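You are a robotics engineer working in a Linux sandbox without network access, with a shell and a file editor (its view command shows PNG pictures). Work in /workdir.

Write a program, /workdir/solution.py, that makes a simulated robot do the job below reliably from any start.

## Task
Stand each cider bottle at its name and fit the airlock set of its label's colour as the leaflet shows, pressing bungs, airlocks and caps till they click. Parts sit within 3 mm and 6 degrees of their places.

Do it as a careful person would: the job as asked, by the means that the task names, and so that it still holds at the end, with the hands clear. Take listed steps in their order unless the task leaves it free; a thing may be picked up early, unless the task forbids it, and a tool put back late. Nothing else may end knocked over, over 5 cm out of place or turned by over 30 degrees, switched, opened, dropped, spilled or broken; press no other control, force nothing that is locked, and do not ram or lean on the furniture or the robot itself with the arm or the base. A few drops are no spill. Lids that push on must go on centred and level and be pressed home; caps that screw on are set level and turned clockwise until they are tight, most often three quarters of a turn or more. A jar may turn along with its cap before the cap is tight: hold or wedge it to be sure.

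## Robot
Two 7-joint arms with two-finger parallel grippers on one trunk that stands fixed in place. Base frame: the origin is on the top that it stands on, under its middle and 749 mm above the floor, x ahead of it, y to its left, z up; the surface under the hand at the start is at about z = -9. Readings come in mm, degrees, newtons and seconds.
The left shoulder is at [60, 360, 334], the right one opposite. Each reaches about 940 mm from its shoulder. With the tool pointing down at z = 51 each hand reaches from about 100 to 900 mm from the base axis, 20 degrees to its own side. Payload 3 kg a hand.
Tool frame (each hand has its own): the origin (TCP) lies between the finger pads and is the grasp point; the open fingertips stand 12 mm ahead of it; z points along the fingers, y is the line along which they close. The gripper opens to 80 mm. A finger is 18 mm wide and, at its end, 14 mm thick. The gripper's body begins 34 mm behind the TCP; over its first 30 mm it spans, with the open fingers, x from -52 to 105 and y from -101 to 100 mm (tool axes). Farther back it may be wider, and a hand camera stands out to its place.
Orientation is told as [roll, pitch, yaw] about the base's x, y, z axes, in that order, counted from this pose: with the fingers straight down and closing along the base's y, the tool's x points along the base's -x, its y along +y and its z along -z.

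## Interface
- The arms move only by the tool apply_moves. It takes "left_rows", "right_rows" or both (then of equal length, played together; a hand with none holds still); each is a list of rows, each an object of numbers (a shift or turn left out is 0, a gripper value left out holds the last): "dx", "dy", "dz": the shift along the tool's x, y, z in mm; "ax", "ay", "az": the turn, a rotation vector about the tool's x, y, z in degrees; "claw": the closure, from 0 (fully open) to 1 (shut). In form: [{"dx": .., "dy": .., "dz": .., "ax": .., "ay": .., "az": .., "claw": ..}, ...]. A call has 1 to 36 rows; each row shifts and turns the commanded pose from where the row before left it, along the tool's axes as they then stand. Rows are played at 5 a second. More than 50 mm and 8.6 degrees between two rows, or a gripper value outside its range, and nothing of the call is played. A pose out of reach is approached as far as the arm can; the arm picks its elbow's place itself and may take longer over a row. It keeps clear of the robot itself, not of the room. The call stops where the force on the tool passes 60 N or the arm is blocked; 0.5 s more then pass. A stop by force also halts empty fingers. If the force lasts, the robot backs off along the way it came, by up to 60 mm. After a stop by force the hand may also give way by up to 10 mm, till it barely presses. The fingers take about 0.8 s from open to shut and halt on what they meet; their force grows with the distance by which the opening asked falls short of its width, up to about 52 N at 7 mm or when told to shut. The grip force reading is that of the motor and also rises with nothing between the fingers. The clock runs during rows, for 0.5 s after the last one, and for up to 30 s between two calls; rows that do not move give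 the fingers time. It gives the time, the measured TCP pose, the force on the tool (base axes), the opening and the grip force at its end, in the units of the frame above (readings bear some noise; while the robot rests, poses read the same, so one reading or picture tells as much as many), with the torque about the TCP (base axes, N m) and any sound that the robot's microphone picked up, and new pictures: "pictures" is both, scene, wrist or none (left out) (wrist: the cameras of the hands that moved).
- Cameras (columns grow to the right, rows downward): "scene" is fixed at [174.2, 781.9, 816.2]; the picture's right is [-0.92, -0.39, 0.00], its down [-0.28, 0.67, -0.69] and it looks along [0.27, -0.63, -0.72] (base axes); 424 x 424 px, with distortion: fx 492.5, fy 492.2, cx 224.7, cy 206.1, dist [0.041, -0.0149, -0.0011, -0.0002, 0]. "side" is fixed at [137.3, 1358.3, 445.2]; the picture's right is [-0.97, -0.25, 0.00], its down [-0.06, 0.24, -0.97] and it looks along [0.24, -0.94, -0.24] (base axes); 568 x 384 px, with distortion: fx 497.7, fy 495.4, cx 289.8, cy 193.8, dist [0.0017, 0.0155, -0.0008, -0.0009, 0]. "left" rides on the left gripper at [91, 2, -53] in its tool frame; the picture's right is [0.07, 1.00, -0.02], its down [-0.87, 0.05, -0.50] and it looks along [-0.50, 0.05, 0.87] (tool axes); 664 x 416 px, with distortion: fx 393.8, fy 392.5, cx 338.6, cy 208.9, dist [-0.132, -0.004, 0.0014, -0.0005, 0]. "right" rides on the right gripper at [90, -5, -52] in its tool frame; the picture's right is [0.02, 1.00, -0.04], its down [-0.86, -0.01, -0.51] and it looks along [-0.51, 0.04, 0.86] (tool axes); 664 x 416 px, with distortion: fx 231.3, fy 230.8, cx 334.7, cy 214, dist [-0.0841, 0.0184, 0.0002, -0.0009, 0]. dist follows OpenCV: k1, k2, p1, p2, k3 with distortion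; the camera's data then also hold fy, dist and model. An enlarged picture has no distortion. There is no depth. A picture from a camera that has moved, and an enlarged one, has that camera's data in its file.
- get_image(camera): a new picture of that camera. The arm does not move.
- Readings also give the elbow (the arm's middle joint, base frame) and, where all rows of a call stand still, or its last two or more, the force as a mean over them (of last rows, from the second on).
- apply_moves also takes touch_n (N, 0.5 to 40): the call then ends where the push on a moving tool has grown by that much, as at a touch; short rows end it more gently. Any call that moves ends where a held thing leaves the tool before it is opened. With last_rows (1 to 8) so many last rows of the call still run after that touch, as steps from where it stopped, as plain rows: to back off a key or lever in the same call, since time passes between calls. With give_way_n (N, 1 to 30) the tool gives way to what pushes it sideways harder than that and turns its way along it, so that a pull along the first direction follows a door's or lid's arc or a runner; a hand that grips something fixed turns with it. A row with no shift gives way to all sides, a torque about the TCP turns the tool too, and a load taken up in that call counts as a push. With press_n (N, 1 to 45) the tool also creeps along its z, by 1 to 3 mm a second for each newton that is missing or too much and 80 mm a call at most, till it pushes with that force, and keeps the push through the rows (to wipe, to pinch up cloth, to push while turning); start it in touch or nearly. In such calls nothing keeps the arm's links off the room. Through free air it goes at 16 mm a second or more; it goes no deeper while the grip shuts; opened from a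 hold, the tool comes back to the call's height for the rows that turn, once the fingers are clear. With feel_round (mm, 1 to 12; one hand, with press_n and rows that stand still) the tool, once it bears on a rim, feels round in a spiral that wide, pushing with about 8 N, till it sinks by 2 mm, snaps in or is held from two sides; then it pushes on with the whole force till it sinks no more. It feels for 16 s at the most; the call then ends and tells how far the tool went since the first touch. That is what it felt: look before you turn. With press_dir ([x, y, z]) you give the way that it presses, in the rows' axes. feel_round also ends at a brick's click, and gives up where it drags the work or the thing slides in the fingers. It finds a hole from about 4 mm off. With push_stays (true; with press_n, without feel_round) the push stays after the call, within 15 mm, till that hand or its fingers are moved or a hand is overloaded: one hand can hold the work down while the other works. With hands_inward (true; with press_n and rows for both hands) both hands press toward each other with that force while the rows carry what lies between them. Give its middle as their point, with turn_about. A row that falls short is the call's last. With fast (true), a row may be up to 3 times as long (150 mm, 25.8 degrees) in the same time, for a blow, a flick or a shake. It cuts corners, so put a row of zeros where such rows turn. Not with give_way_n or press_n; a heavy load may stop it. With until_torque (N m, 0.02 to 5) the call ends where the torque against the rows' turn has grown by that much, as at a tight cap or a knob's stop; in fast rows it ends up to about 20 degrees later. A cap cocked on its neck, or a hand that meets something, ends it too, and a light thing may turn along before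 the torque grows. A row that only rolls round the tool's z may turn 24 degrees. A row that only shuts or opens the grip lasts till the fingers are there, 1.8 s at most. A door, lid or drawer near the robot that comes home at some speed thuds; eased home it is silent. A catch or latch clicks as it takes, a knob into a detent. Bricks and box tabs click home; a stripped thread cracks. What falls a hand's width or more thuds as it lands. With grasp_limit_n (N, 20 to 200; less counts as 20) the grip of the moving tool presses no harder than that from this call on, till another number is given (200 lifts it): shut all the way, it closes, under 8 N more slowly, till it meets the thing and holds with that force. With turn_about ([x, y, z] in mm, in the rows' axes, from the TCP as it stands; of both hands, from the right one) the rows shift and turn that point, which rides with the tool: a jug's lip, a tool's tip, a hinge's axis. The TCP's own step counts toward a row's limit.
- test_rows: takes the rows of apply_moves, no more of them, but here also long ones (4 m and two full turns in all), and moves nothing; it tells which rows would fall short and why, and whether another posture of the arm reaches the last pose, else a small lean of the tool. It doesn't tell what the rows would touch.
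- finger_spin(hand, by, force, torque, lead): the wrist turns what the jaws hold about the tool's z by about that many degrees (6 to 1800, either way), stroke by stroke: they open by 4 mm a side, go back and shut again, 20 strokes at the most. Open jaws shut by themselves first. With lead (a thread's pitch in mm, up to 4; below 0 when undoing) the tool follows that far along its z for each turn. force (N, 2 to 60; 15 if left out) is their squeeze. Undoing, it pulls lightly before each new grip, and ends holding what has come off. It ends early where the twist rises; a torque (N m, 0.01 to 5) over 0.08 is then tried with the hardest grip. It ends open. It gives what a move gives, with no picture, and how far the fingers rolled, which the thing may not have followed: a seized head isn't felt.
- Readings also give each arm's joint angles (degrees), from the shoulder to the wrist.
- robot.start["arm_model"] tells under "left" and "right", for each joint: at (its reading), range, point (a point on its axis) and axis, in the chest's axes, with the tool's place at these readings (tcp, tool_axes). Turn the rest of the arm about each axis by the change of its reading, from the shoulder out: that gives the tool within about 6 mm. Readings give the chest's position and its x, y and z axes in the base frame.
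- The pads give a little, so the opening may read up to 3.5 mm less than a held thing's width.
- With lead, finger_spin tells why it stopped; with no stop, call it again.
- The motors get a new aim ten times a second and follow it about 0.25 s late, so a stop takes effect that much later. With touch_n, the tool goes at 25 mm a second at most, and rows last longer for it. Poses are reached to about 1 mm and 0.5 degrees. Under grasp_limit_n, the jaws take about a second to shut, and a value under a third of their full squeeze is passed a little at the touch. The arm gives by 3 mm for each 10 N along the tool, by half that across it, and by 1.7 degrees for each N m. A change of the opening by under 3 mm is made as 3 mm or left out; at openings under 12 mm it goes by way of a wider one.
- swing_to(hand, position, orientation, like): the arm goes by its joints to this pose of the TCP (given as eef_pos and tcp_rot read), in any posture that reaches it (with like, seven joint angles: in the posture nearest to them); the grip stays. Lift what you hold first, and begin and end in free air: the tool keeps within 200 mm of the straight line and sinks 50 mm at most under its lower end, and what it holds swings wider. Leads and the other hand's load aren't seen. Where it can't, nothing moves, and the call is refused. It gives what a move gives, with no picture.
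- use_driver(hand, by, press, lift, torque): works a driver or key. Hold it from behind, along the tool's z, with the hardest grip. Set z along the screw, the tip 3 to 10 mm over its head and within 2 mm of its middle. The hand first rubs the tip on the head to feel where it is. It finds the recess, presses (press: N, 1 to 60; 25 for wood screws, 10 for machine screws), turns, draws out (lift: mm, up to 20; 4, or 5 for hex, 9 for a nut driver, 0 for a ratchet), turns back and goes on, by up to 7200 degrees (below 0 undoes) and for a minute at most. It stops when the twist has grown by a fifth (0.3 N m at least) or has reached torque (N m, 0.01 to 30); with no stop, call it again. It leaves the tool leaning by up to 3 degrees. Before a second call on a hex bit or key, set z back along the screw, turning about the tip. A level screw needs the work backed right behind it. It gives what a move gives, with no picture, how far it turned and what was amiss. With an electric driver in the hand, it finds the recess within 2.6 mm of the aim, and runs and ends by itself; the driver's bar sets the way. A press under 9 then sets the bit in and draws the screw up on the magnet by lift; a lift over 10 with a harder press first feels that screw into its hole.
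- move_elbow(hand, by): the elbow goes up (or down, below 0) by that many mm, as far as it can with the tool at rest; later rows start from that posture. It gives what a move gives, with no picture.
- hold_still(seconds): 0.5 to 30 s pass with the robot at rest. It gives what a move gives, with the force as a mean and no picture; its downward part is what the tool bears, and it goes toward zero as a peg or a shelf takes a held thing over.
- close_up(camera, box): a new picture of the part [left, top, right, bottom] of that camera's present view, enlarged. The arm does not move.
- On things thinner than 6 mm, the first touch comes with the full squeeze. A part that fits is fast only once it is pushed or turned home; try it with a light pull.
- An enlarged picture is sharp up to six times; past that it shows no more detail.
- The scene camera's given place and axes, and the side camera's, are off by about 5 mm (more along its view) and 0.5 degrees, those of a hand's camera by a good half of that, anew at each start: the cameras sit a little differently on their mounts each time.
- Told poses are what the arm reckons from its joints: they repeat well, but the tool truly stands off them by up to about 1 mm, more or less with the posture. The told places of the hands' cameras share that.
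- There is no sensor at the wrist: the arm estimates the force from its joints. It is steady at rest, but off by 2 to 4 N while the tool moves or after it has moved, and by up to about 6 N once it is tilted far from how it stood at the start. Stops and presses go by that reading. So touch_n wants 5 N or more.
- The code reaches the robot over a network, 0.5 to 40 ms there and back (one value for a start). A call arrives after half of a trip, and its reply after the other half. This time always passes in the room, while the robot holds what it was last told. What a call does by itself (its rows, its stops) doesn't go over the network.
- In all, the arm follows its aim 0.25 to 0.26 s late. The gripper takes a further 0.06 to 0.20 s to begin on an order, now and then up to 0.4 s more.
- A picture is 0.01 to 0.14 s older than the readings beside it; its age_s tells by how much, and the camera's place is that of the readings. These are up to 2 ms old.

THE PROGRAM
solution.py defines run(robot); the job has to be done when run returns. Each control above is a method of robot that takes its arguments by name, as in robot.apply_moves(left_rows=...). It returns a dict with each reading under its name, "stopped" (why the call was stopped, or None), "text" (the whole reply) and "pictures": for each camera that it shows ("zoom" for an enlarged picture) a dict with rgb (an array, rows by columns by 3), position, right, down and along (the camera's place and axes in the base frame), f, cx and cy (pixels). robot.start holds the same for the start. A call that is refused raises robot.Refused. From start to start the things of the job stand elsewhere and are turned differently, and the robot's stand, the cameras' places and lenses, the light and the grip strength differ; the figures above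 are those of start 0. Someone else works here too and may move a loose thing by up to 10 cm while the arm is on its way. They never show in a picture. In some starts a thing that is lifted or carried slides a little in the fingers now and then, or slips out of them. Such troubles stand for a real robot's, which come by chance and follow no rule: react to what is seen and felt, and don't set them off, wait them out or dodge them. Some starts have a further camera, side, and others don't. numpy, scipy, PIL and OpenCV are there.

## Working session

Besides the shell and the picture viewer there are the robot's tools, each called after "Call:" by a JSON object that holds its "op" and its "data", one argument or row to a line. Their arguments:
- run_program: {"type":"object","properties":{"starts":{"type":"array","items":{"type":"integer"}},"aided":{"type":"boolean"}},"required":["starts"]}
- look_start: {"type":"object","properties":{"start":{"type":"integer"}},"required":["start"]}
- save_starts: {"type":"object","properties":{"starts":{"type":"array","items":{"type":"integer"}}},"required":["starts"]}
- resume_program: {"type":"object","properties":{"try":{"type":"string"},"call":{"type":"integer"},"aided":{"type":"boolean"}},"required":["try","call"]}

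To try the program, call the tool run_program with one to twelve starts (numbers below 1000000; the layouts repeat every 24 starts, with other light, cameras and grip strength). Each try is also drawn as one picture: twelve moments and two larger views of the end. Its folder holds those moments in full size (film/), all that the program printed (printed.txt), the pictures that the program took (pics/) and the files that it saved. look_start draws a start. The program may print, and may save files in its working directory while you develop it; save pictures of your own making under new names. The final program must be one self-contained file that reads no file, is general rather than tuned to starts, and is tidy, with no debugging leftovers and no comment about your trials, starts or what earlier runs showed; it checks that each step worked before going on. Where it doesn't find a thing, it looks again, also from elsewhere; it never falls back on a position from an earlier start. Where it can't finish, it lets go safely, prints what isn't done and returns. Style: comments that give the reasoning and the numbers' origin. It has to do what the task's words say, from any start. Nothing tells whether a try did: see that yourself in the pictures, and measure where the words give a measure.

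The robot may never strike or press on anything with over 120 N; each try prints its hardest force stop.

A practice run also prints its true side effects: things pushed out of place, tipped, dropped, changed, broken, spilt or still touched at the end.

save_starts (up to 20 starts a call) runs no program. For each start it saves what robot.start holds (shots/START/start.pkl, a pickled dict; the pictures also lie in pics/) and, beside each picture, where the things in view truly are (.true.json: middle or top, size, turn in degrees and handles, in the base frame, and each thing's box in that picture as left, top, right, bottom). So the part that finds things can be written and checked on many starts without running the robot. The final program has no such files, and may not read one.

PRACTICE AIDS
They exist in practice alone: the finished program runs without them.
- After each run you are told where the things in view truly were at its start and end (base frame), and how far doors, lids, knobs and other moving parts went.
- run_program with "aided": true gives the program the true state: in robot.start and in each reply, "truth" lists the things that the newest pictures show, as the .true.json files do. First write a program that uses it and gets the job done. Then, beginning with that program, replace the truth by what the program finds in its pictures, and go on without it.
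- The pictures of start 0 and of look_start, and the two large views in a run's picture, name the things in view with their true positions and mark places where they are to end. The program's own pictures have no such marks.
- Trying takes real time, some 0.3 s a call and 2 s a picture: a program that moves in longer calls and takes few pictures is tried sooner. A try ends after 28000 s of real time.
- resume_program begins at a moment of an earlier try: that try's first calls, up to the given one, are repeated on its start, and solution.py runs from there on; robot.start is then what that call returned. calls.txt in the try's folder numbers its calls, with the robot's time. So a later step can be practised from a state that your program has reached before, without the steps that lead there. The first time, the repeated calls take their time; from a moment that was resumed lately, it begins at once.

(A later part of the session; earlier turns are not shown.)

```bash
cd /workdir && cat src/00_head* src/10_geometry* src/20_arm* src/30_picture* src/35_things*
```

```text
"""Stand three cider bottles in their caddy and fit their airlock sets.

Units are mm, degrees and newtons; places are in the base frame unless a name says otherwise.
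"""
from contextlib import suppress
from dataclasses import dataclass, replace

import cv2
import numpy as np
from scipy import ndimage
from scipy.spatial.distance import cdist
from scipy.spatial.transform import Rotation


# ---------------------------------------------------------------------------------------------
# Geometry
# ---------------------------------------------------------------------------------------------

X, Y, UP = np.eye(3)
FINGERS_DOWN = np.diag([-1.0, 1.0, -1.0])  # the tool's axes at roll = pitch = yaw = 0


class Trouble(Exception):
    """A step did not work out; the caller may look again and repeat it."""


def unit(v):
    return v / np.maximum(np.linalg.norm(v, axis=-1, keepdims=True), 1e-12)


def turn(axis, degrees):
    """Rotation matrices about one unit axis, for a number or an array of angles."""
    a = np.radians(degrees)[..., None, None]
    cross = np.cross(np.eye(3), axis)
    return np.eye(3) + np.sin(a) * cross + (1 - np.cos(a)) * (cross @ cross)


def from_rotvec(degrees):
    return Rotation.from_rotvec(degrees, degrees=True).as_matrix()


def to_rotvec(matrix):
    return Rotation.from_matrix(matrix).as_rotvec(degrees=True)


def apply(matrices, vectors):
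    return (matrices @ np.asarray(vectors, float)[..., None])[..., 0]


def inverse(matrices):
    return np.swapaxes(matrices, -1, -2)


def angle_between(a, b):
    return np.degrees(np.arccos(np.clip(np.sum(unit(a) * unit(b), -1), -1, 1)))


def angle_about(axis, a, b):
    """The turn about the axis that takes a into the half plane of b."""
    return np.degrees(np.arctan2(np.cross(a, b) @ axis, np.sum(a * b, -1) - (a @ axis) * (b @ axis)))


def shortest_turn(a, b):
    """The rotations that take the directions a into b."""
    return from_rotvec(unit(np.cross(a, b)) * angle_between(a, b)[..., None])


def frame_along(axis):
    """Axes (as columns) whose z is the given one and whose y is level."""
    y = np.cross(UP, axis)
    y = unit(y) if np.linalg.norm(y) > 1e-6 else Y
    return np.column_stack([np.cross(y, axis), y, axis])


def circle(axis, step):
    """Directions all round the axis, step degrees apart."""
    return turn(axis, np.arange(0, 360, step)) @ frame_along(axis)[:, 0]


def level_grid(corners, step, z=0.0):
    xs, ys = (np.arange(low, high + step / 2, step) for low, high in np.transpose(corners))
    return np.stack(np.meshgrid(xs, ys, z, indexing="ij"), -1)[:, :, 0]


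@dataclass
class Cylinder:
    foot: np.ndarray
    axis: np.ndarray
    radius: float
    length: float

    def bound(self):
        return self.foot + self.axis * self.length / 2, np.hypot(self.radius, self.length / 2)

    def distance(self, points):
        d = points - self.foot
        h = d @ self.axis
        across = np.sqrt(np.maximum(np.sum(d * d, -1) - h * h, 0)) - self.radius
        along = np.abs(h - self.length / 2) - self.length / 2
        return np.hypot(np.maximum(across, 0), np.maximum(along, 0)) + np.minimum(np.maximum(across, along), 0)


@dataclass
class Box:
    middle: np.ndarray
    axes: np.ndarray
    half: np.ndarray

    def bound(self):
        return self.middle, np.linalg.norm(self.half)

    def distance(self, points):
        d = np.abs((points - self.middle) @ self.axes) - self.half
        return np.linalg.norm(np.maximum(d, 0), axis=-1) + np.minimum(d.max(-1), 0)


FAR = 40.0  # gaps wider than this are all equally good, which saves computing them


def gaps(solids, centres, radii):
    """For each sphere (centres: ... x n x 3), its distance from the nearest solid, up to FAR."""
    flat = centres.reshape(-1, 3)
    sizes = np.broadcast_to(radii, centres.shape[:-1]).ravel()
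    out = np.full(len(flat), FAR)
    if solids:
        middles, reaches = map(np.array, zip(*(solid.bound() for solid in solids)))
        close = cdist(middles, flat) < reaches[:, None] + sizes + FAR
        for solid, near in zip(solids, close):
            if near.any():
                out[near] = np.minimum(out[near], solid.distance(flat[near]) - sizes[near])
    return out.reshape(centres.shape[:-1])


# ---------------------------------------------------------------------------------------------
# The robot's body: kinematics, and spheres that cover it
# ---------------------------------------------------------------------------------------------

FINGERTIP = 12.0  # ahead of the TCP, from the robot's data
FULL_OPENING = 80.0

# Rows of x, y, z, radius in the tool's frame. The robot's data give only a box round the gripper,
# too coarse for work between bottles, so its outline was measured in pictures from the side.
HAND_BODY = np.array(
    [(x, y, -45, 11.5) for x in (-9, 9) for y in np.linspace(-91, 91, 13)]  # the slim lower edge
    + [(0, y, -72, 32) for y in np.linspace(-76, 76, 7)]
    + [(-41, y, z, 15) for y in (-12, 12) for z in (-54, -75)]  # the block opposite the camera
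    + [(95, 0, -64, 24), (62, 0, -82, 16)]  # the camera and its stalk
    + [(0, 0, -135, 48), (0, 68, -115, 34), (68, 0, -115, 34)],  # the flange and its lug
    float)


def hand_spheres(opening):
    """Centres and radii of the spheres that cover the hand at this opening; fingers come first."""
    finger = [(x, opening / 2 + y, z, r) for y, z, r, xs in (
        (3.5, 8.5, 3.5, (-5.5, 5.5)), (10.5, 8.5, 3.5, (-5.5, 5.5)), (7.5, 0, 7.5, (-2.5, 2.5)),
        (13, -13, 8, (-2.5, 2.5)), (17, -26, 10, (-2, 2))) for x in xs]
    rows = np.vstack([finger, np.array(finger) * (1, -1, 1, 1), HAND_BODY])
    return rows[:, :3], rows[:, 3]


FINGER_SPHERES = 20


def stand_solids():
    """The parts of the robot that never move: the mast, and both arms' plates and feet.

    The feet are given the 20 to 30 mm more that the robot's own guard keeps the hands from them.
    """
    solids = [Cylinder(np.array([0.0, 0, -20]), UP, 58, 100),
              Box(np.array([-15.0, 0, 95]), np.eye(3), np.array([98.0, 30, 22])),
              Cylinder(np.array([0.0, 0, 100]), unit(np.array([-0.23, 0, 1])), 26, 900)]
    for y in (-360.0, 360.0):
        solids += [Box(np.array([30, y, -10]), np.eye(3), np.array([130.0, 98, 11])),
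                   Cylinder(np.array([60, y, 0]), UP, 92, 290),
                   Cylinder(np.array([-10, y, 0]), UP, 100, 150)]
    return solids


def two_turns(a, b, start, end, branch):
    """Angles with turn(a, first) turn(b, second) start = end, for axes at right angles."""
    on_a, on_b = end @ a, start @ b
    rest = np.sum(start * start, -1) - on_a ** 2 - on_b ** 2
    side = branch * np.sqrt(np.where(rest >= 0, rest, np.nan))
    middle = on_a[:, None] * a + on_b[:, None] * b + side[:, None] * np.cross(a, b)
    return angle_about(a, middle, end), angle_about(b, start, middle)


class Arm:
    """One arm's kinematics, from robot.start["arm_model"]. Postures are rows of seven angles."""

    LIMIT_MARGIN = 7.0  # left to the arm's own choice of elbow during rows

    def __init__(self, model, chest):
        self.at = np.array(model["at"])
        self.low, self.high = np.array(model["range"]).T
        self.points = np.array(model["point"]) + chest
        self.axes = unit(np.array(model["axis"]))
        self.tcp = np.array(model["tcp"]) + chest
        self.tool = Rotation.from_matrix(np.array(model["tool_axes"]).T).as_matrix()
        p, a = self.points, self.axes
        shoulder, elbow, wrist = p[1], p[3], p[5]
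        forearm = a[4] * ((elbow - wrist) @ a[4])
        bulge = a[5] * np.sign(a[0, 2])  # the forearm curves out to one side; the arms are mirror images
        back = -self.tool[:, 2]
        # (joint that carries it, centre, radius); the links are 110 to 125 mm thick in pictures.
        spheres = [(0, shoulder + k * a[1], 64) for k in (-68, 0, 68)]
        spheres += [(1, shoulder + k * (p[2] - shoulder), 66) for k in (0.3, 0.55, 0.8)]
        spheres += [(2, elbow + k * a[3], 60) for k in (-55, 0, 55)]
        spheres += [(4, wrist + k * forearm, 62) for k in (0.8, 0.6)]
        spheres += [(4, wrist + k * forearm + side * bulge, r)
                    for k, side, r in ((0.45, 50, 50), (0.3, 82, 38), (0.16, 85, 40), (0, 78, 52))]
        spheres += [(5, wrist, 56)] + [(5, self.tcp + k * back, 50) for k in (180, 215, 245)]
        self.carriers, self.centres, self.radii = map(np.array, zip(*spheres))

    def links(self, postures):
        """Rotation and shift of each link from where it is in the model."""
        rotation, shift = np.eye(3), np.zeros(3)
        rotations, shifts = [], []
        for i in range(7):
            joint = turn(self.axes[i], postures[:, i] - self.at[i])
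            shift = shift + apply(rotation, self.points[i] - joint @ self.points[i])
            rotation = rotation @ joint
            rotations.append(rotation)
            shifts.append(shift)
        return np.stack(rotations, 1), np.stack(shifts, 1)

    def forward(self, postures):
        """The tool's places and axes, and the centres of the links' spheres."""
        rotations, shifts = self.links(postures)
        spheres = apply(rotations[:, self.carriers], self.centres) + shifts[:, self.carriers]
        return rotations[:, 6] @ self.tcp + shifts[:, 6], rotations[:, 6] @ self.tool, spheres

    def solve(self, places, axes, step=4.0):
        """All postures that reach the poses, with the last joint on a grid: (pose numbers, postures).

        With the last joint fixed, the wrist's place is known; its distance from the shoulder gives
        the elbow's angle, and the two joint groups at wrist and shoulder follow in closed form.
        """
        p, a = self.points, self.axes
        shoulder, wrist = p[1], p[5]
        grid = np.arange(self.low[6] + 12, self.high[6] - 11, step) - self.at[6]
        pose, t7 = np.repeat(np.arange(len(places)), len(grid)), np.tile(grid, len(places))
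        r7 = (axes @ self.tool.T)[pose]
        r6 = r7 @ turn(a[6], -t7)
        to_shoulder = shoulder - (places[pose] + r7 @ (p[6] - self.tcp) + r6 @ (wrist - p[6]))
        u, v = wrist - p[3], shoulder - p[3]
        cosine = (u @ u + v @ v - np.sum(to_shoulder ** 2, -1)) / (2 * np.sqrt((u @ u) * (v @ v)))
        folded = angle_about(a[3], u, v)
        t4 = folded - np.sign(folded) * np.degrees(np.arccos(np.clip(cosine, -1, 1)))
        # Past a cosine of -0.94 the arm is nearly stretched and rows would spin the elbow.
        keep = (cosine > -0.94) & (t4 + self.at[3] < self.high[3] - self.LIMIT_MARGIN)
        pose, t7, t4, r6, to_shoulder = pose[keep], t7[keep], t4[keep], r6[keep], to_shoulder[keep]
        r4 = turn(a[3], t4)
        found = []
        for wrist_branch in (1, -1):
            t5, t6 = two_turns(a[4], a[5], apply(inverse(r6), to_shoulder), inverse(r4) @ v - u, wrist_branch)
            r3 = r6 @ inverse(r4 @ turn(a[4], t5) @ turn(a[5], t6))
            for branch in (1, -1):
                t1, t2 = two_turns(a[0], a[1], np.tile(a[2], (len(r3), 1)), r3 @ a[2], branch)
                t3 = angle_about(a[2], a[1], inverse(turn(a[0], t1) @ turn(a[1], t2)) @ r3 @ a[1])
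                found.append(np.column_stack([t1, t2, t3, t4, t5, t6, t7]))
        middle = (self.low + self.high) / 2
        postures = (np.vstack(found) + self.at - middle + 180) % 360 - 180 + middle
        keep = self.allowed(postures, self.LIMIT_MARGIN)
        keep &= (np.abs(postures[:, [0, 2, 4]]) < (150, 110, 125)).all(1)  # one family: elbow above
        return np.tile(pose, 4)[keep], postures[keep]

    def allowed(self, postures, margin):
        # Beyond 135 degrees in the sixth joint the hand folds against the forearm.
        return ((postures > self.low + margin) & (postures < self.high - margin)).all(-1) & (postures[..., 5] < 135)

    def awkwardness(self, postures):
        """Near zero for an upright elbow with every joint well inside its range."""
        room = np.minimum(postures - self.low, self.high - postures)
        twist = (postures[:, 2] / 70) ** 2 + (postures[:, 4] / 80) ** 2 + (postures[:, 0] / 150) ** 2
        return 6 * np.exp(-room / 9).sum(1) + twist + 2 * np.exp((45 - postures[:, 3]) / 10)

    def follow(self, postures, places, axes, rounds=3):
        """The postures nearest to the given ones that reach nearby poses, as rows would find them."""
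        for _ in range(rounds):
            rotations, shifts = self.links(postures)
            tcp, tool = rotations[:, 6] @ self.tcp + shifts[:, 6], rotations[:, 6] @ self.tool
            joint_axes = apply(rotations, self.axes)
            levers = tcp[:, None] - apply(rotations, self.points) - shifts
            jacobian = inverse(np.concatenate([np.cross(joint_axes, levers) / 300, joint_axes], -1))
            error = np.hstack([(places - tcp) / 300, np.radians(to_rotvec(axes @ inverse(tool)))])
            weights = np.linalg.solve(jacobian @ inverse(jacobian) + 1e-4 * np.eye(6), error[..., None])
            postures = postures + np.degrees(inverse(jacobian) @ weights)[..., 0].clip(-25, 25)
        return postures


# ---------------------------------------------------------------------------------------------
# Pictures
# ---------------------------------------------------------------------------------------------

def without_cast(rgb):
    """The picture with its commonest nearly grey colour, as a rule the table's, made truly grey."""
    pixels = rgb[::4, ::4].reshape(-1, 3)
    pixels = np.log(pixels[(pixels.min(1) > 40) & (pixels.max(1) < 250)].astype(float))
    chroma, cast = pixels - pixels.mean(1, keepdims=True), np.zeros(3)
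    for window in (0.1, 0.08, 0.06, 0.04, 0.04):  # casts reach 0.15; the light wood lies 0.3 from grey
        weights = np.exp(-np.sum((chroma - cast) ** 2, 1) / (2 * window ** 2))
        cast = cast + weights @ (chroma - cast) / (weights.sum() + 20)
    return (rgb * np.exp(cast.max() - cast)).round().clip(0, 255).astype(np.uint8)


@dataclass
class Picture:
    rgb: np.ndarray
    position: np.ndarray
    axes: np.ndarray  # columns: right, down, along
    focal: np.ndarray
    centre: np.ndarray
    dist: np.ndarray
    hidden: np.ndarray = None  # pixels that show the robot itself

    @staticmethod
    def of(data):
        axes = Rotation.from_matrix(np.column_stack([data["right"], data["down"], data["along"]])).as_matrix()
        return Picture(without_cast(data["rgb"]), np.array(data["position"], float), axes,
                       np.array([data["f"], data.get("fy", data["f"])]), np.array([data["cx"], data["cy"]]),
                       np.array(data.get("dist", np.zeros(5)), float))

    @property
    def size(self):
        return np.array(self.rgb.shape[1::-1])

    def corrected(self, error):
        """The same picture with the camera shifted and turned, in its own axes, by six numbers."""
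        return replace(self, position=self.position + self.axes @ error[:3], axes=self.axes @ from_rotvec(error[3:]))

    def carried(self, place, axes):
        """The same camera, so far told in a frame that has this place and these axes."""
        return replace(self, position=place + axes @ self.position, axes=axes @ self.axes)

    def depth(self, points):
        return (points - self.position) @ self.axes[:, 2]

    def project(self, points):
        local = (points - self.position) @ self.axes
        x, y = np.moveaxis(local[..., :2] / np.maximum(local[..., 2:], 1e-3), -1, 0)
        k1, k2, p1, p2, k3 = self.dist
        # The lens's polynomial folds back outside the picture, so it is held at its corner's value.
        r2 = np.minimum(x * x + y * y, 1.3 * np.sum((self.size / 2 / self.focal) ** 2))
        gain = 1 + r2 * (k1 + r2 * (k2 + r2 * k3)) + np.clip(2 * p1 * y + 2 * p2 * x, -0.02, 0.02)
        return np.stack([x * gain + p2 * r2, y * gain + p1 * r2], -1) * self.focal + self.centre

    def rays(self, pixels):
        flat = ((np.asarray(pixels, float) - self.centre) / self.focal).reshape(-1, 1, 2)
        ideal = cv2.undistortPointsIter(flat, np.eye(3), self.dist, None, None, (cv2.TERM_CRITERIA_COUNT, 20, 0))
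        rays = np.column_stack([ideal[:, 0], np.ones(len(flat))]) @ self.axes.T
        return unit(rays).reshape(np.shape(pixels)[:-1] + (3,))

    def at_height(self, pixels, z):
        rays = self.rays(pixels)
        return self.position + rays * (z - self.position[2]) / np.minimum(rays[..., 2:], -1e-3)

    def shows(self, pixels, border=2):
        inside = ((pixels >= border) & (pixels <= self.size - 1 - border)).all(-1)
        if self.hidden is not None:
            columns, rows = np.moveaxis(np.clip(pixels, 0, self.size - 1).round().astype(int), -1, 0)
            inside &= ~self.hidden[rows, columns]
        return inside

    def cover(self, centres, radii):
        """The pixels that show any of these spheres (worked out on every fourth, for speed)."""
        columns, rows = np.meshgrid(np.arange(1.5, self.size[0], 4), np.arange(1.5, self.size[1], 4))
        to = centres - self.position
        ahead = self.rays(np.stack([columns, rows], -1)) @ to.T
        hit = (ahead > 0) & (np.sum(to * to, -1) - ahead ** 2 < radii ** 2) & (np.sum(to * to, -1) > (radii + 8) ** 2)
        return cv2.resize(hit.any(-1).astype(np.float32), tuple(map(int, self.size))) > 0.2

    def without(self, parts):
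        """The same picture with these parts masked, so that their edges are not taken for another thing's."""
        hidden = self.hidden.astype(np.uint8)
        for part in parts:
            points, normals = part.outline(self.position)
            pixels = self.project(points + 1.5 * normals).clip(-5000, 5000)
            if self.depth(part.middle) > 0:
                cv2.fillConvexPoly(hidden, cv2.convexHull(pixels.astype(np.int32)), 1)
        return replace(self, hidden=hidden > 0)


def sample(image, pixels):
    """Values of an image at a two-dimensional array of pixel places."""
    return cv2.remap(image, pixels.astype(np.float32), None, cv2.INTER_LINEAR, borderMode=cv2.BORDER_REPLICATE)


# ---------------------------------------------------------------------------------------------
# The things of the job
# ---------------------------------------------------------------------------------------------

# Sizes were measured in enlarged pictures and are those that go with a caddy 300 mm long. The whole
# kit is larger or smaller by one factor, which is found from the caddy.
# Outlines of the turned parts: (radius, height) from the foot's rim to the top's rim.
PROFILES = {
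    "bottle": np.array([(27, 0), (30.5, 5), (30.9, 34), (30.9, 82), (30.5, 92), (29, 102), (25, 110), (16, 123),
                        (14.6, 129), (14.6, 143), (15.8, 144.5), (15.8, 149), (15, 150)]),
    "bung": np.array([(8.5, 0), (10.1, 9), (10.1, 13.99), (14, 14), (14, 25), (13, 26)]),
    "airlock": np.array([(3.3, 0), (4.4, 5), (4.4, 21.29), (12.9, 21.3), (16.5, 24.7), (16.5, 45.6), (16.5, 83.3)]),
    "bell": np.array([(10.5, 0), (11.4, 1), (11.4, 33), (10.4, 34)]),
    "cap": np.array([(19.8, 0), (19.8, 11), (18.8, 12)]),
}
PAINTED = {"bottle": 102, "airlock": 45.6}  # clear above this height
LABEL = (38, 84.5)  # the heights of its edges
BORDERS = {"bottle": LABEL, "airlock": (PAINTED["airlock"],)}  # heights at which the colour changes
SUNK = {"bottle": 24, "bung": 14, "airlock": 21.3, "bell": 49.5, "cap": 9}  # its foot under its support's top
COVERED = {**SUNK, "bell": 12, "cap": 0}  # how much of it cannot be seen then


@dataclass(eq=False)
class Part:
    kind: str
    colour: str
    foot: np.ndarray  # the middle of its lower end
    axis: np.ndarray
    scale: float
    state: str = "missing"  # or loose, held, fitted
    home: bool = False  # it has clicked, or has been seen at its seat
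    setbacks: int = 0
    squash: tuple = (0.0, 0.0, 0.0)  # in a grip: along the jaws, by the share of its width that it has lost

    def __str__(self):
        return f"{self.colour} {self.kind}"

    @property
    def paint(self):
        return "cider" if self.kind == "bottle" else self.colour

    @property
    def length(self):
        return PROFILES[self.kind][-1, 1] * self.scale

    @property
    def radius(self):
        return PROFILES[self.kind][:, 0].max() * self.scale

    @property
    def middle(self):
        return self.foot + self.axis * self.length / 2

    @property
    def top(self):
        return self.foot + self.axis * self.length

    @property
    def core_height(self):
        """Of the middle of its coloured body, by which it is found."""
        return {"airlock": 33 * self.scale, "bottle": 55 * self.scale}.get(self.kind, self.length / 2)

    @property
    def core(self):
        return self.foot + self.axis * self.core_height

    @property
    def lying(self):
        return abs(self.axis[2]) < 0.7

    @property
    def flipped(self):
        return replace(self, foot=self.top, axis=-self.axis)

    def radius_at(self, height):
        radii, heights = PROFILES[self.kind].T * self.scale
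        return np.interp(height, heights, radii, left=0, right=0)

    def carried(self, place, axes):
        """The same part, so far told in a frame that has this place and these axes."""
        return replace(self, foot=place + axes @ self.foot, axis=axes @ self.axis, squash=axes @ self.squash)

    def turned(self, rotation, pivot):
        return self.carried(pivot - rotation @ pivot, rotation)

    def seen_from(self, place, axes):
        return self.carried(-axes.T @ place, axes.T)

    def solids(self):
        """A stack of cylinders that holds the part."""
        radii, heights = PROFILES[self.kind].T * self.scale
        steps = (0, *{"bottle": (6, 7), "bung": (2,), "airlock": (2,)}.get(self.kind, ()), len(radii) - 1)
        return [Cylinder(self.foot + self.axis * heights[a], self.axis, radii[a:b + 1].max(), heights[b] - heights[a])
                for a, b in zip(steps, steps[1:])]

    def spheres(self):
        """Small spheres just under the part's surface."""
        heights = np.linspace(2, self.length - 2, int(self.length / 18) + 2)
        ring = circle(self.axis, 60)
        centres = self.foot + heights[:, None, None] * self.axis + (self.radius_at(heights) - 2)[:, None, None] * ring
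        return centres.reshape(-1, 3), np.full(centres.size // 3, 3.0)

    def surroundings(self, margin):
        """Corners of a box round the part, to aim a close-up by."""
        signs = np.array([(x, y, z) for x in (-1, 1) for y in (-1, 1) for z in (-1, 1)])
        half = np.array([self.radius, self.radius, self.length / 2]) + margin
        return self.middle + (signs * half) @ frame_along(self.axis).T

    def take_along(self, other, points):
        """Where points of this part get to when it is moved to the other one's place."""
        rotation = Rotation.from_rotvec(np.cross(self.axis, other.axis)).as_matrix()
        return other.foot + (points - self.foot) @ rotation.T * other.scale / self.scale

    def outline(self, eye, painted=False):
        """Points on the part's silhouette as seen from the eye, and its outward normals there."""
        profile = PROFILES[self.kind]
        profile = (profile[profile[:, 1] <= PAINTED.get(self.kind, np.inf)] if painted else profile) * self.scale
        frame = frame_along(self.axis)
        eye = (eye - self.foot) @ frame
        spacing = self.radius / 10
        sides = np.diff(np.vstack([(0, 0), profile, (0, profile[-1, 1])]), axis=0)
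        normals = unit(sides[:, ::-1] * (1, -1))

        def revolve(radial, height, angle):
            return np.column_stack(np.broadcast_arrays(radial * np.cos(angle), radial * np.sin(angle), height))

        points, tangents, outward = [], [], []
        for i, (radius, height) in enumerate(profile):
            # A rim is on the silhouette where just one of its two faces looks at the eye.
            angle = np.linspace(0, 2 * np.pi, int(2 * np.pi * radius / spacing) + 1, endpoint=False)
            rim, below, above = (revolve(*v, angle) for v in ((radius, height), normals[i], normals[i + 1]))
            on = (np.sum(below * (eye - rim), -1) > 0) != (np.sum(above * (eye - rim), -1) > 0)
            on &= sides[i, 0] * sides[i + 1, 1] > sides[i, 1] * sides[i + 1, 0]
            points += [rim[on]]
            tangents += [revolve(1, 0, angle[on] + np.pi / 2)]
            outward += [(below + above)[on]]
            # A cone is on it along the two lines where the view grazes it.
            across, up = normals[i + 1]
            cosine = (across * radius + up * (height - eye[2])) / max(across * np.hypot(*eye[:2]), 1e-9)
            count = int(np.linalg.norm(sides[i + 1]) / spacing)
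            if abs(cosine) < 1 and count:
                line = profile[i] + (np.arange(count)[:, None] + 0.5) / count * sides[i + 1]
                for angle in np.arctan2(eye[1], eye[0]) + np.array([-1, 1]) * np.arccos(cosine):
                    points += [revolve(*line.T, angle)]
                    tangents += [revolve(*sides[i + 1], np.full(count, angle))]
                    outward += [revolve(across, up, np.full(count, angle))]
        points, tangents, outward = map(np.vstack, (points, tangents, outward))
        sight = unit(eye - points)
        normals = unit(np.cross(tangents, sight))
        normals *= np.sign(np.sum(normals * outward, -1))[:, None]
        # Keep those whose line of sight, moved out a little, misses the rest of the part.
        ray = (points + 0.5 * normals)[:, None] + np.linspace(-3, 3, 61)[:, None] * self.radius * sight[:, None]
        free = (np.hypot(ray[..., 0], ray[..., 1]) >= np.interp(ray[..., 2], *profile.T[::-1], left=0, right=0)).all(1)
        free &= (self.state != "fitted") | (points[:, 2] > COVERED[self.kind] * self.scale - 0.5)
        points, normals = points[free], normals[free]
        for height in () if painted else BORDERS.get(self.kind, ()):
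            angle = np.radians(np.arange(0, 360, 6))
            border = revolve(self.radius, height * self.scale, angle)
            facing = np.sum(revolve(1, 0, angle) * (eye - border), -1) > 0
            points = np.vstack([points, border[facing]])
            normals = np.vstack([normals, unit(np.cross(revolve(1, 0, angle + np.pi / 2), eye - border))[facing]])
        points = points @ frame.T
        return self.foot + points - np.outer(points @ self.squash, unit(self.squash)), normals @ frame.T


CADDY_SIZE = np.array([300.0, 100.0, 32.0])
RACK_SIZE = np.array([200.0, 60.0, 30.0])  # the wooden holder that airlocks may stand in
WELL_PITCH, WELL_RADIUS, RACK_PITCH = 100.0, 32.3, 66.0


@dataclass(eq=False)
class Block:
    """The caddy or the airlocks' rack."""
    size: np.ndarray
    top: np.ndarray  # the middle of its upper face
    yaw: float
    scale: float

    @property
    def axes(self):
        return turn(UP, self.yaw)

    def at(self, local):
        return self.top + np.asarray(local, float) @ self.axes.T * self.scale

    def solids(self):
        return [Box(self.at((0, 0, -self.size[2] / 2)), self.axes, self.size * self.scale / 2)]

    def take_along(self, other, points):
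        return other.at((points - self.top) @ self.axes / self.scale)

    def outline(self, eye):
        """Points and normals on the upper face's edges that stand against the table, and on the wells' rims."""
        points, normals = [np.zeros((0, 3))], [np.zeros((0, 3))]
        for normal in (X, -X, Y, -Y):
            middle, along = normal * self.size / 2, np.cross(UP, normal) * self.size / 2
            if (eye - self.at(middle)) @ self.axes @ normal < 0:
                line = middle + np.linspace(-0.92, 0.92, int(np.linalg.norm(along) / 2))[:, None] * along
                points += [line]
                normals += [np.tile(normal, (len(line), 1))]
        if self.size is CADDY_SIZE:
            ring = circle(UP, 8)
            points += [well * WELL_PITCH * X + WELL_RADIUS * ring for well in (-1, 0, 1)]
            normals += [ring] * 3
        points, normals = self.at(np.vstack(points)), np.vstack(normals) @ self.axes.T
        return points, unit(np.cross(np.cross(UP, normals), eye - points))
```

```bash
cd /workdir && cat src/40_fit* src/45_room* src/50_find*
```

```text
# ---------------------------------------------------------------------------------------------
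# Measuring: fitting outlines to the edges in pictures
# ---------------------------------------------------------------------------------------------

# Brightness counts for less than colour, since shadows and the table's grain change only the former.
EDGE_CHANNELS = np.array([(0.25, 0.25, 0.25), (1, -1, 0), (0.5, 0.5, -1)], np.float32)


def find_edges(picture, points, normals, reach):
    """Look up to reach mm across an outline for the picture's edge.

    Gives the outline's points that are in view, the edges' pixels, the outline's normals in the
    picture (scaled to mm per pixel) and how distinct each edge is, from 0 to 1.
    """
    pixels = picture.project(points)
    ahead = picture.project(points + 0.1 * np.cross(normals, unit(points - picture.position))) - pixels
    across = unit(ahead[:, ::-1] * (1, -1))
    density = np.abs(np.sum((picture.project(points + 0.1 * normals) - pixels) * across, -1)) / 0.1
    span = np.maximum(reach * density, 2.5)[:, None]
    seen = picture.shows(pixels + span * across) & picture.shows(pixels - span * across) & (picture.depth(points) > 20)
    points, pixels, across, density, span = points[seen], pixels[seen], across[seen], density[seen], span[seen]
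    if not seen.any():
        return points, pixels, across, density
    steps = np.linspace(-1.15, 1.15, 47)
    lines = pixels[:, None] + (span * steps)[..., None] * across[:, None]
    aside = (across[:, ::-1] * (1, -1) * np.maximum(0.2 * density, 0.7)[:, None])[:, None]
    values = np.mean([sample(picture.rgb, lines + k * aside) for k in (-2, -1, 0, 1, 2)], 0) @ EDGE_CHANNELS.T
    blur = max(0.7 / (0.05 * np.median(span)), 1.0)  # 0.7 pixels, in steps along the line
    slope = np.linalg.norm(ndimage.gaussian_filter1d(values, blur, axis=1, order=1, mode="nearest"), axis=-1) * blur
    peak = (slope[:, 1:-1] >= slope[:, :-2]) & (slope[:, 1:-1] >= slope[:, 2:])
    best = 1 + np.argmax(peak * np.sqrt(slope[:, 1:-1]) * np.exp(-0.6 * steps[1:-1] ** 2), 1)
    before, at, after = (slope[np.arange(len(best)), best + k] for k in (-1, 0, 1))
    offset = steps[best] + 0.05 * np.clip((after - before) / np.maximum(4 * at - 2 * before - 2 * after, 1e-6), -1, 1)
    distinct = peak.any(1) * at ** 2 / (at ** 2 + 3.0 ** 2)  # grain alone gives slopes of about 1
    return points, pixels + offset[:, None] * span * across, across / density[:, None], distinct


def fit_edges(scene, spread, reaches, start=None):
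    """Find the numbers for which outlines lie on the pictures' edges.

    scene(numbers) gives pairs of picture and thing; spread is how far from zero each number is
    expected to be. Gives the numbers and the share of the visible outlines that lies on edges.
    """
    spread = np.asarray(spread, float)
    numbers = np.zeros(len(spread)) if start is None else np.array(start, float)
    agreement = 0.0
    for reach in reaches:
        pairs = scene(numbers)
        edges = [find_edges(picture, *thing.outline(picture.position), reach) for picture, thing in pairs]

        def misses(values):
            return np.concatenate([np.sum((picture.project(old.take_along(new, points)) - pixels) * normals, -1)
                                   for (_, old), (picture, new), (points, pixels, normals, _)
                                   in zip(pairs, scene(values), edges)])

        miss = misses(numbers)
        if len(miss) < 12:
            return numbers, 0.0
        jacobian = np.column_stack([(misses(numbers + 0.01 * step) - miss) / 0.01 for step in np.diag(spread)])
        distinct = np.concatenate([edge[3] for edge in edges])
        pixel = np.concatenate([np.linalg.norm(edge[2], axis=1) for edge in edges])
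        tolerance = np.maximum(reach / 4, 0.5 * pixel)
        change = np.zeros(len(spread))
        for widening in (3, 2, 1.4, 1, 1):  # edges that belong to something else drop out step by step
            left = miss + jacobian @ change
            weight = distinct / (1 + (left / (widening * tolerance)) ** 2) ** 2 / (0.2 ** 2 + pixel ** 2)
            change = -np.linalg.solve(jacobian.T @ (weight[:, None] * jacobian) + np.eye(len(spread)),
                                      jacobian.T @ (weight * miss) + numbers / spread)
        numbers = numbers + change * spread
        agreement = np.mean((np.abs(miss + jacobian @ change) < np.maximum(0.3, pixel)) & (distinct > 0.2))
    return numbers, agreement


def calibrate(caddy, views):
    """Fit the caddy's place and size and both cameras' errors to views of it: (hand number, picture).

    The spreads are the stated errors of a hand's camera; each view may also be off by the
    few tenths of a millimetre by which the told pose changes with the posture.
    """
    def scene(numbers):
        block = replace(caddy, top=caddy.top + numbers[:3], yaw=caddy.yaw + numbers[3], scale=caddy.scale + numbers[4])
        cameras, shifts = numbers[5:17].reshape(2, 6), numbers[17:].reshape(-1, 3)
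        return [(picture.corrected(cameras[hand]).carried(shift, np.eye(3)), block)
                for (hand, picture), shift in zip(views, shifts)]

    spread = [20, 20, 10, 5, 0.05] + 2 * [3, 3, 4, 0.3, 0.3, 0.3] + 3 * len(views) * [0.15]
    numbers, agreement = fit_edges(scene, spread, (12, 8, 5, 3, 2, 1.5))
    return scene(numbers)[0][1], numbers[5:17].reshape(2, 6), agreement


def fit_block(block, pictures, reaches):
    """The block moved on the table to where the pictures show it, and how well they agree."""
    def scene(numbers):
        return [(picture, replace(block, top=block.top + numbers[:3], yaw=block.yaw + numbers[3]))
                for picture in pictures]

    numbers, agreement = fit_edges(scene, [reaches[0], reaches[0], 0.5, reaches[0] / 2], reaches)
    return scene(numbers)[0][1], agreement


def fit_part(part, pictures, shifts, turns):
    """The part moved to where the pictures show it, and how well they agree.

    shifts and turns (about its middle) are the ways in which it can be off, each as long as is likely.
    """
    def scene(numbers):
        shift, rotation = numbers[:len(shifts)] @ shifts, from_rotvec(numbers[len(shifts):-1] @ turns)
        grown = replace(part, scale=part.scale * (1 + 0.01 * numbers[-1]))
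        moved = grown.carried(part.middle + shift - rotation @ grown.middle, rotation)
        return [(picture, moved) for picture in pictures]

    # The size is left free by 1 %, or else blurred edges would be taken for a change of distance.
    numbers, agreement = fit_edges(scene, np.ones(len(shifts) + len(turns) + 1), (5, 3.5, 2.5, 1.5, 1))
    return scene(np.append(numbers[:-1], 0))[0][1], agreement



def best_fit(starts, pictures, shifts, turns):
    """The best of the fits from several poses. The first is the expected one, which the others must clearly beat."""
    fits = [fit_part(start, pictures, shifts, turns) for start in starts]
    best = max(fits, key=lambda fit: fit[1])
    return best if best[1] > fits[0][1] + 0.05 else fits[0]

# ---------------------------------------------------------------------------------------------
# The room: what the arms have to keep clear of
# ---------------------------------------------------------------------------------------------

WORKPLACE = np.array([(-60.0, -780), (860, 780)])  # the corners of what the hands can reach of the table


def depth_map(first, second):
    """Stereo from two pictures a sidestep apart: a rectified picture and its points (NaN if unmatched)."""
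    step = second.position - first.position
    down = unit(np.cross(first.axes[:, 2], step))
    axes = np.column_stack([unit(step), down, np.cross(unit(step), down)])
    # With a 50 mm step and this focal length, disparities of 8 to 120 pixels span 1500 to 100 mm.
    focal, least, count = 240, 8, 112
    columns, rows = np.meshgrid(np.arange(-300 - count, 300), np.arange(-300, 300))
    rays = np.stack([columns, rows, np.full(rows.shape, focal)], -1) @ axes.T
    images, valid = [], []
    for picture in (first, second):
        pixels = picture.project(picture.position + rays)
        shown = picture.shows(pixels).astype(np.uint8)
        images.append(sample(cv2.GaussianBlur(picture.rgb, (0, 0), 0.7), pixels) * shown[..., None])
        valid.append(cv2.erode(shown, np.ones((9, 9))) > 0)
    # The smoothness weights are those that OpenCV recommends for colour and a 5 pixel window.
    matcher = cv2.StereoSGBM_create(least, count, 5, P1=600, P2=2400, disp12MaxDiff=1, uniquenessRatio=15,
                                    speckleWindowSize=150, speckleRange=1, mode=cv2.STEREO_SGBM_MODE_HH)
    disparity = np.maximum(matcher.compute(*images) / 16, 1)
    partner = (np.arange(columns.shape[1]) - disparity).round().astype(int).clip(0)
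    matched = (disparity > least + 1) & valid[0] & np.take_along_axis(valid[1], partner, 1)
    points = first.position + rays * np.where(matched, np.linalg.norm(step) / disparity, np.nan)[..., None]
    centre = -np.array([columns[0, 0], rows[0, 0]])
    return Picture(images[0], first.position, axes, np.full(2, focal), centre, np.zeros(5)), points.astype(np.float32)


def agreed_points(maps):
    """The points of several depth maps, less those that more of the others see through than confirm."""
    points = np.vstack([cloud[::2, ::2].reshape(-1, 3) for _, cloud in maps])
    points = points[(points > Room.LOW - 60 * UP).all(1) & (points < Room.HIGH).all(1)]
    votes = np.zeros(len(points))
    for picture, cloud in maps:
        pixels, depth = picture.project(points), picture.depth(points)
        seen = picture.shows(pixels) & (depth > 100)
        columns, rows = pixels[seen].round().astype(int).T
        beyond = picture.depth(cloud[rows, columns]) / depth[seen] - 1
        votes[seen] += 1.0 * (np.abs(beyond) < 0.04) - (beyond > 0.06)  # a pixel of disparity is 4 %
    return points[votes >= 1]


class Room:
    """The table's height, the job's things as solids, and everything else as a grid of distances."""

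    LOW, HIGH, CELL = np.array([-200.0, -1000, 0]), np.array([1100.0, 1000, 700]), 10.0

    def __init__(self):
        self.table = 5.0  # until it is measured: the stated -9, and the robot may stand 1 cm lower
        self.parts, self.caddy, self.rack = [], None, None
        self.stand = stand_solids()
        # Until it has been seen, nothing is trusted below the height at which the hands begin.
        self.unseen = [Box(np.array([750.0, 0, 0]), np.eye(3), np.array([400.0, 1000, 370])),
                       Box(np.array([0.0, 0, 0]), np.eye(3), np.array([400.0, 1000, 250]))]
        self.relief = self.tabletop = self.clutter = None

    @property
    def things(self):
        resting = [part for part in self.parts if part.state in ("loose", "fitted")]
        return resting + [block for block in (self.caddy, self.rack) if block]

    @property
    def held(self):
        return next((part for part in self.parts if part.state == "held"), None)

    def is_vacant(self, pose):
        """Whether no part is known to be where this one would be; places are good to 4 mm."""
        taken = [solid for part in self.parts if part in self.things for solid in part.solids()]
        return gaps(taken, *pose.spheres()).min() > -4

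    def map_table(self, points):
        """The table's height, the mean height of the low things on it, and how far it extends."""
        self.table = np.median(points[np.abs(points[:, 2]) < 40, 2])
        points = points[points[:, 2] < 100]
        edges = [np.arange(low - 2.5, high + 5, 5) for low, high in WORKPLACE.T]
        counts = np.histogram2d(*points[:, :2].T, edges)[0]
        sums = np.histogram2d(*points[:, :2].T, edges, weights=points[:, 2] - self.table)[0]
        self.relief = sums / np.where(counts, counts, np.nan)
        bare = ndimage.uniform_filter(1.0 * (np.abs(self.relief) < 15), 7) > 0.4
        self.tabletop = ndimage.grey_closing(bare, 25)  # closes over things up to 125 mm wide

    def on_table(self, places):
        cells = np.moveaxis((places[..., :2] - WORKPLACE[0]) / 5, -1, 0)
        return ndimage.map_coordinates(self.tabletop, cells, order=0)

    def map_clutter(self, points):
        """Take the points that belong to no known thing as the tops of columns that stand on the table."""
        known = self.stand + [solid for thing in self.things for solid in thing.solids()]
        points = points[points[:, 2] > self.table + 25]  # the table's own points scatter by up to 20 mm
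        points = points[gaps(known, points, 0.0) > 25]
        edges = [np.arange(low, high + 1, self.CELL) for low, high in zip(self.LOW, self.HIGH)]
        patches, _ = ndimage.label(np.histogramdd(points, edges)[0] > 0, np.ones((3, 3, 3)))
        # Mismatches make small patches, or flat ones in the lowest 60 mm.
        real = (np.bincount(patches.ravel()) >= 40) & np.isin(np.arange(patches.max() + 1), patches[..., 6:])
        filled = np.maximum.accumulate((real[patches] & (patches > 0))[..., ::-1], axis=2)[..., ::-1]
        filled[0, 0, 0] = True  # distances need something to be measured from
        self.clutter = (ndimage.distance_transform_edt(~filled) * self.CELL).astype(np.float32)
        # The cameras see up to about 350 mm. What reaches that far ahead of the robot is a wall, and goes on.
        tall = points[(points[:, 2] > self.table + 330) & (points[:, 0] > 600), :2].astype(np.float32)
        self.unseen = []
        if len(tall) > 200:
            dx, dy, x, y = cv2.fitLine(tall, cv2.DIST_L1, 0, 0.01, 0.01).ravel()
            axes = np.column_stack([(dx, dy, 0), (-dy, dx, 0), UP])
            self.unseen = [Box(np.array([x, y, 0]), axes, np.array([2000.0, 35, 1500]))]

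    def gaps(self, centres, radii, skip=()):
        solids = self.stand + self.unseen + [s for thing in self.things if thing not in skip for s in thing.solids()]
        gap = gaps(solids, centres, radii)
        if self.clutter is not None:
            cells = np.moveaxis((centres - self.LOW) / self.CELL - 0.5, -1, 0)
            gap = np.minimum(gap, ndimage.map_coordinates(self.clutter, cells, order=1, mode="nearest") - radii)
        return gap


# ---------------------------------------------------------------------------------------------
# Finding things
# ---------------------------------------------------------------------------------------------

COLOURS = ("green", "yellow", "red")
# How parts can rest on the table, first as they are laid out; a bung on its side leans on flange and foot.
RESTING_TILTS = {"bottle": (0, 90), "bung": (0, 69, 180), "airlock": (90,), "bell": (0, 90), "cap": (0,)}


def tint(rgb, paint):
    """How much pixels are of the paint: a part's own come out about 1 higher than the grey table's."""
    r, g, b = np.moveaxis(rgb.astype(np.float32), -1, 0)
    if paint == "white":
        return np.log(np.minimum(np.minimum(r, g), b) + 10) / np.log(1.5)
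    if paint == "red":
        lead = (r - np.maximum(g, b)) / 0.35
    elif paint == "green":
        lead = (g - np.maximum(r, b)) / 0.2
    elif paint == "yellow":
        lead = (np.minimum(r, g) - np.abs(r - g) / 2 - b) / 0.3
    else:  # any cider or label
        lead = (np.maximum(r, g) - b) / 0.2
    return np.clip(lead / (np.maximum(r, g) + 20) - 0.15, 0, 2 if paint == "yellow" else 1)  # the rack is half yellow


def contrast(part, pictures, shifts=np.zeros((1, 3)), blur=1.5):
    """For each shift of the part, how much more of its colour lies just inside its outline than outside."""
    total, weight = np.zeros(len(shifts)), np.full(len(shifts), 0.01)
    for picture in pictures:
        depth = picture.depth(part.middle)
        if depth > 30 and picture.shows(picture.project(part.surroundings(0))).any():
            points, normals = (array[::2] for array in part.outline(picture.position, painted=True))
            step = max(blur, part.radius / 8, 1.3 * depth / picture.focal[0])
            inner, outer = (picture.project(points + shifts[:, None] + k * step * normals) for k in (-1, 1))
            seen = picture.shows(outer) / step / len(points)
            rise = tint(sample(picture.rgb, inner), part.paint) - tint(sample(picture.rgb, outer), part.paint)
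            total += np.sum(rise.clip(-1, 1) * seen, 1)
            weight += np.sum(seen, 1)
    return total / weight


def colour_spots(room, pictures, paint, corners):
    """The places on the table where the pictures, laid over each other, show a spot of the paint; best first."""
    height, width = (70, 90) if paint == "cider" else (22, 50)
    grid = level_grid(corners, 4, room.table + height)
    total, weight = np.zeros((2,) + grid.shape[:2])
    for picture in pictures:
        pixels = picture.project(grid)
        seen = picture.shows(pixels) * (picture.depth(grid) > 30) * unit(picture.position - grid)[..., 2] ** 6
        values = np.maximum(tint(sample(picture.rgb, pixels), paint), np.median(tint(picture.rgb[::4, ::4], paint)))
        # The top hat drops what is wider than a part: grass, the watering can, the leaflet.
        total += ndimage.white_tophat(values, width // 4) * seen
        weight += seen
    spots = ndimage.gaussian_filter(total / (weight + 0.01), width / 36)
    peaks = (spots == ndimage.maximum_filter(spots, 9)) & (spots > 0.1) & room.on_table(grid)
    places = grid[peaks][np.argsort(-spots[peaks])]
    return places[gaps(room.stand, places, 0.0) > 0] - height * UP


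def resting_poses(part, spot, tilts, headings=18):
    """The part resting at these tilts, with its core over a spot of a level surface."""
    radii, heights = PROFILES[part.kind].T * part.scale
    for leaning in turn(Y, np.array(tilts, float)) @ UP:
        lowest = np.min((heights - part.core_height) * leaning[2] - radii * leaning[0])
        for axis in turn(UP, np.linspace(0, 360, max(round(headings * leaning[0]), 1), endpoint=False)) @ leaning:
            yield replace(part, axis=axis, foot=spot - lowest * UP - axis * part.core_height)


def best_shift(pose, pictures, reach, rises=(0.0,)):
    """The pose shifted level by up to reach mm, and by one of the rises, for the best contrast: (contrast, pose)."""
    shifts = np.vstack([level_grid([(-reach, -reach), (reach, reach)], reach / 3, z).reshape(-1, 3) for z in rises])
    scores = contrast(pose, pictures, shifts, blur=max(1.5, reach / 4))
    return scores.max(), replace(pose, foot=pose.foot + shifts[scores.argmax()])


def ranked(matches):
    return sorted(matches, key=lambda match: -match[0])


def best_match(poses, pictures, reach):
    """Of these poses, each moved a little on the table, the one with the best contrast: (contrast, pose)."""
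    rough = ranked(best_shift(pose, pictures, reach) for pose in poses)[:3]
    return ranked(best_shift(pose.turned(turn(UP, angle), pose.core), pictures, reach / 4) for _, pose in rough
                  for angle in ((-7.0, 0.0, 7.0) if pose.lying else (0.0,)))[0]


def nearest_views(pictures, spot, count=6):
    seen = [picture for picture in pictures if picture.depth(spot) > 30 and picture.shows(picture.project(spot))]
    return sorted(seen, key=lambda picture: np.linalg.norm(picture.position - spot) ** 2 / picture.focal[0])[:count]


def likely_poses(room, pictures, part, corners, tilts):
    """For each spot of the part's colour, the resting pose that suits the pictures best: (contrast, pose)."""
    # Many things are white or brown like cider, few have the plastic's colours.
    spots = colour_spots(room, pictures, part.paint, corners)[:8 if part.paint in COLOURS else 30]
    trials = [list(resting_poses(part, spot, tilts)) for spot in spots]
    if part.kind == "airlock":  # one that stands in the rack shows little colour from above
        trials += [[replace(part, foot=room.rack.at((hole * RACK_PITCH, 0, -SUNK["airlock"])), axis=UP)]
                   for hole in (-1, 0, 1)]
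    for poses in trials:
        score, pose = best_match(poses, nearest_views(pictures, poses[0].core), max(12, 0.8 * part.radius))
        if part.kind != "bottle" or label_colour(pose, pictures) == part.colour:
            yield score, pose


def find_parts(room, pictures, wanted):
    """Move the wanted parts to where the pictures show them as they are laid out; gives their contrasts."""
    matches = [match for part in {str(part): part for part in wanted}.values()
               for match in likely_poses(room, pictures, part, WORKPLACE, RESTING_TILTS[part.kind][:1])]
    found = {}
    for score, pose in ranked(matches):
        alike = [part for part in wanted if part.state == "missing" and str(part) == str(pose)]
        if alike and score > 0.15 and room.is_vacant(pose):  # the bare table gives up to 0.15
            alike[0].foot, alike[0].axis, alike[0].state = pose.foot, pose.axis, "loose"
            found[alike[0]] = score
    return found


def any_pose(part, pictures):
    """How a part rests, even aslant on another thing, from close-ups all round it: (agreement, pose)."""
    reach = max(12, 0.7 * part.radius)
    poses = [replace(pose, foot=pose.foot + part.core - pose.core)
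             for pose in resting_poses(part, part.core, range(0, 181, 18), 20)]
    rough = ranked(best_shift(pose, pictures, reach, np.arange(-12, 37, 6)) for pose in poses)[:24]
    fine = ranked(best_shift(pose, pictures, reach / 4, (-3, -1.5, 0, 1.5, 3)) for _, pose in rough)[:12]
    fits = [fit_part(pose, pictures, 3 * np.eye(3), 10 * frame_along(pose.axis).T[:2]) for _, pose in fine + [(0, part)]]
    pose, agreement = max(fits, key=lambda fit: fit[1])
    if abs(pose.axis[2]) > 0.997:  # within the 4 degrees to which a tilt is measured
        pose = pose.turned(shortest_turn(pose.axis, UP * np.sign(pose.axis[2])), pose.middle)
    if part.kind in ("bell", "cap"):  # their outlines are the same both ways up
        pose = min(pose, pose.flipped, key=lambda pose: hollowness(pose, pictures))
    return agreement, pose


def hollowness(part, pictures):
    """How unevenly the part's top is lit. An open end gives about 0.2, an unseen one counts as 0.08."""
    rings = np.multiply.outer((0.3, 0.5, 0.65, 0.8), circle(part.axis, 10))
    total, weight = 0.08 * 0.01, 0.01
    for picture in pictures:
        pixels = picture.project(part.top + part.radius * rings)
        facing = max(unit(picture.position - part.top) @ part.axis - 0.15, 0) * picture.shows(pixels).all()
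        light = np.log(sample(picture.rgb, pixels).mean(-1) + 10)
        total += facing * np.mean(np.abs(light - np.median(light)))
        weight += facing
    return total / weight


def label_colour(bottle, pictures):
    normals = circle(bottle.axis, 10)
    heights = np.linspace(*LABEL, 10)[1:-1] * bottle.scale
    points = bottle.foot + heights[:, None, None] * bottle.axis + bottle.radius * normals
    totals = np.zeros(len(COLOURS))
    for picture in pictures:
        pixels = picture.project(points)
        facing = np.sum(unit(picture.position - points) * normals, -1).clip(0) ** 2
        facing *= picture.shows(pixels) * (picture.depth(points) > 30)
        totals += [np.sum(tint(sample(picture.rgb, pixels), colour) * facing) for colour in COLOURS]
    return COLOURS[totals.argmax()]


def find_block(room, pictures, size, scale):
    """Find the caddy or the rack as a patch of its size and height, then fit it to the pictures."""
    grid = level_grid(WORKPLACE, 5, room.table + 15)
    raised = np.nan_to_num(1.5 - np.abs(room.relief - size[2]) / 10, nan=-0.5).clip(-0.5, 1)
    raised[gaps(room.stand + (room.caddy.solids() if room.caddy else []), grid, 0.0) < 5] = -0.5
    yaws = np.arange(0, 180, 4.0)
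    around = level_grid([(-180, -180), (180, 180)], 5)
    outsides = [Box(np.zeros(3), turn(UP, yaw), size * scale / 2).distance(around) for yaw in yaws]
    scores = np.array([cv2.filter2D(raised, -1, (out < 0) - 0.5 * ((out > 5) & (out < 20))) for out in outsides])
    fits = []
    while len(fits) < 24 and not any(agreement > 0.7 for _, agreement in fits):  # other things give up to 0.4
        yaw, *cell = np.unravel_index(scores.argmax(), scores.shape)
        block = Block(size, grid[tuple(cell)] + (size[2] * scale - 15) * UP, yaws[yaw], scale)
        views = nearest_views(pictures, block.top, 10)
        # The patch's ends are ragged, so the fit begins from several places along it.
        fits += [fit_block(replace(block, top=block.at(shift * X)), views, (14, 10, 6, 4, 3)) for shift in (0, -18, 18)]
        alike = np.abs((yaws - block.yaw + 90) % 180 - 90) < 15
        scores[alike[:, None, None] & (np.linalg.norm(grid - block.top, axis=-1) < 40)] = -np.inf
    return max(fits, key=lambda fit: fit[1])
```

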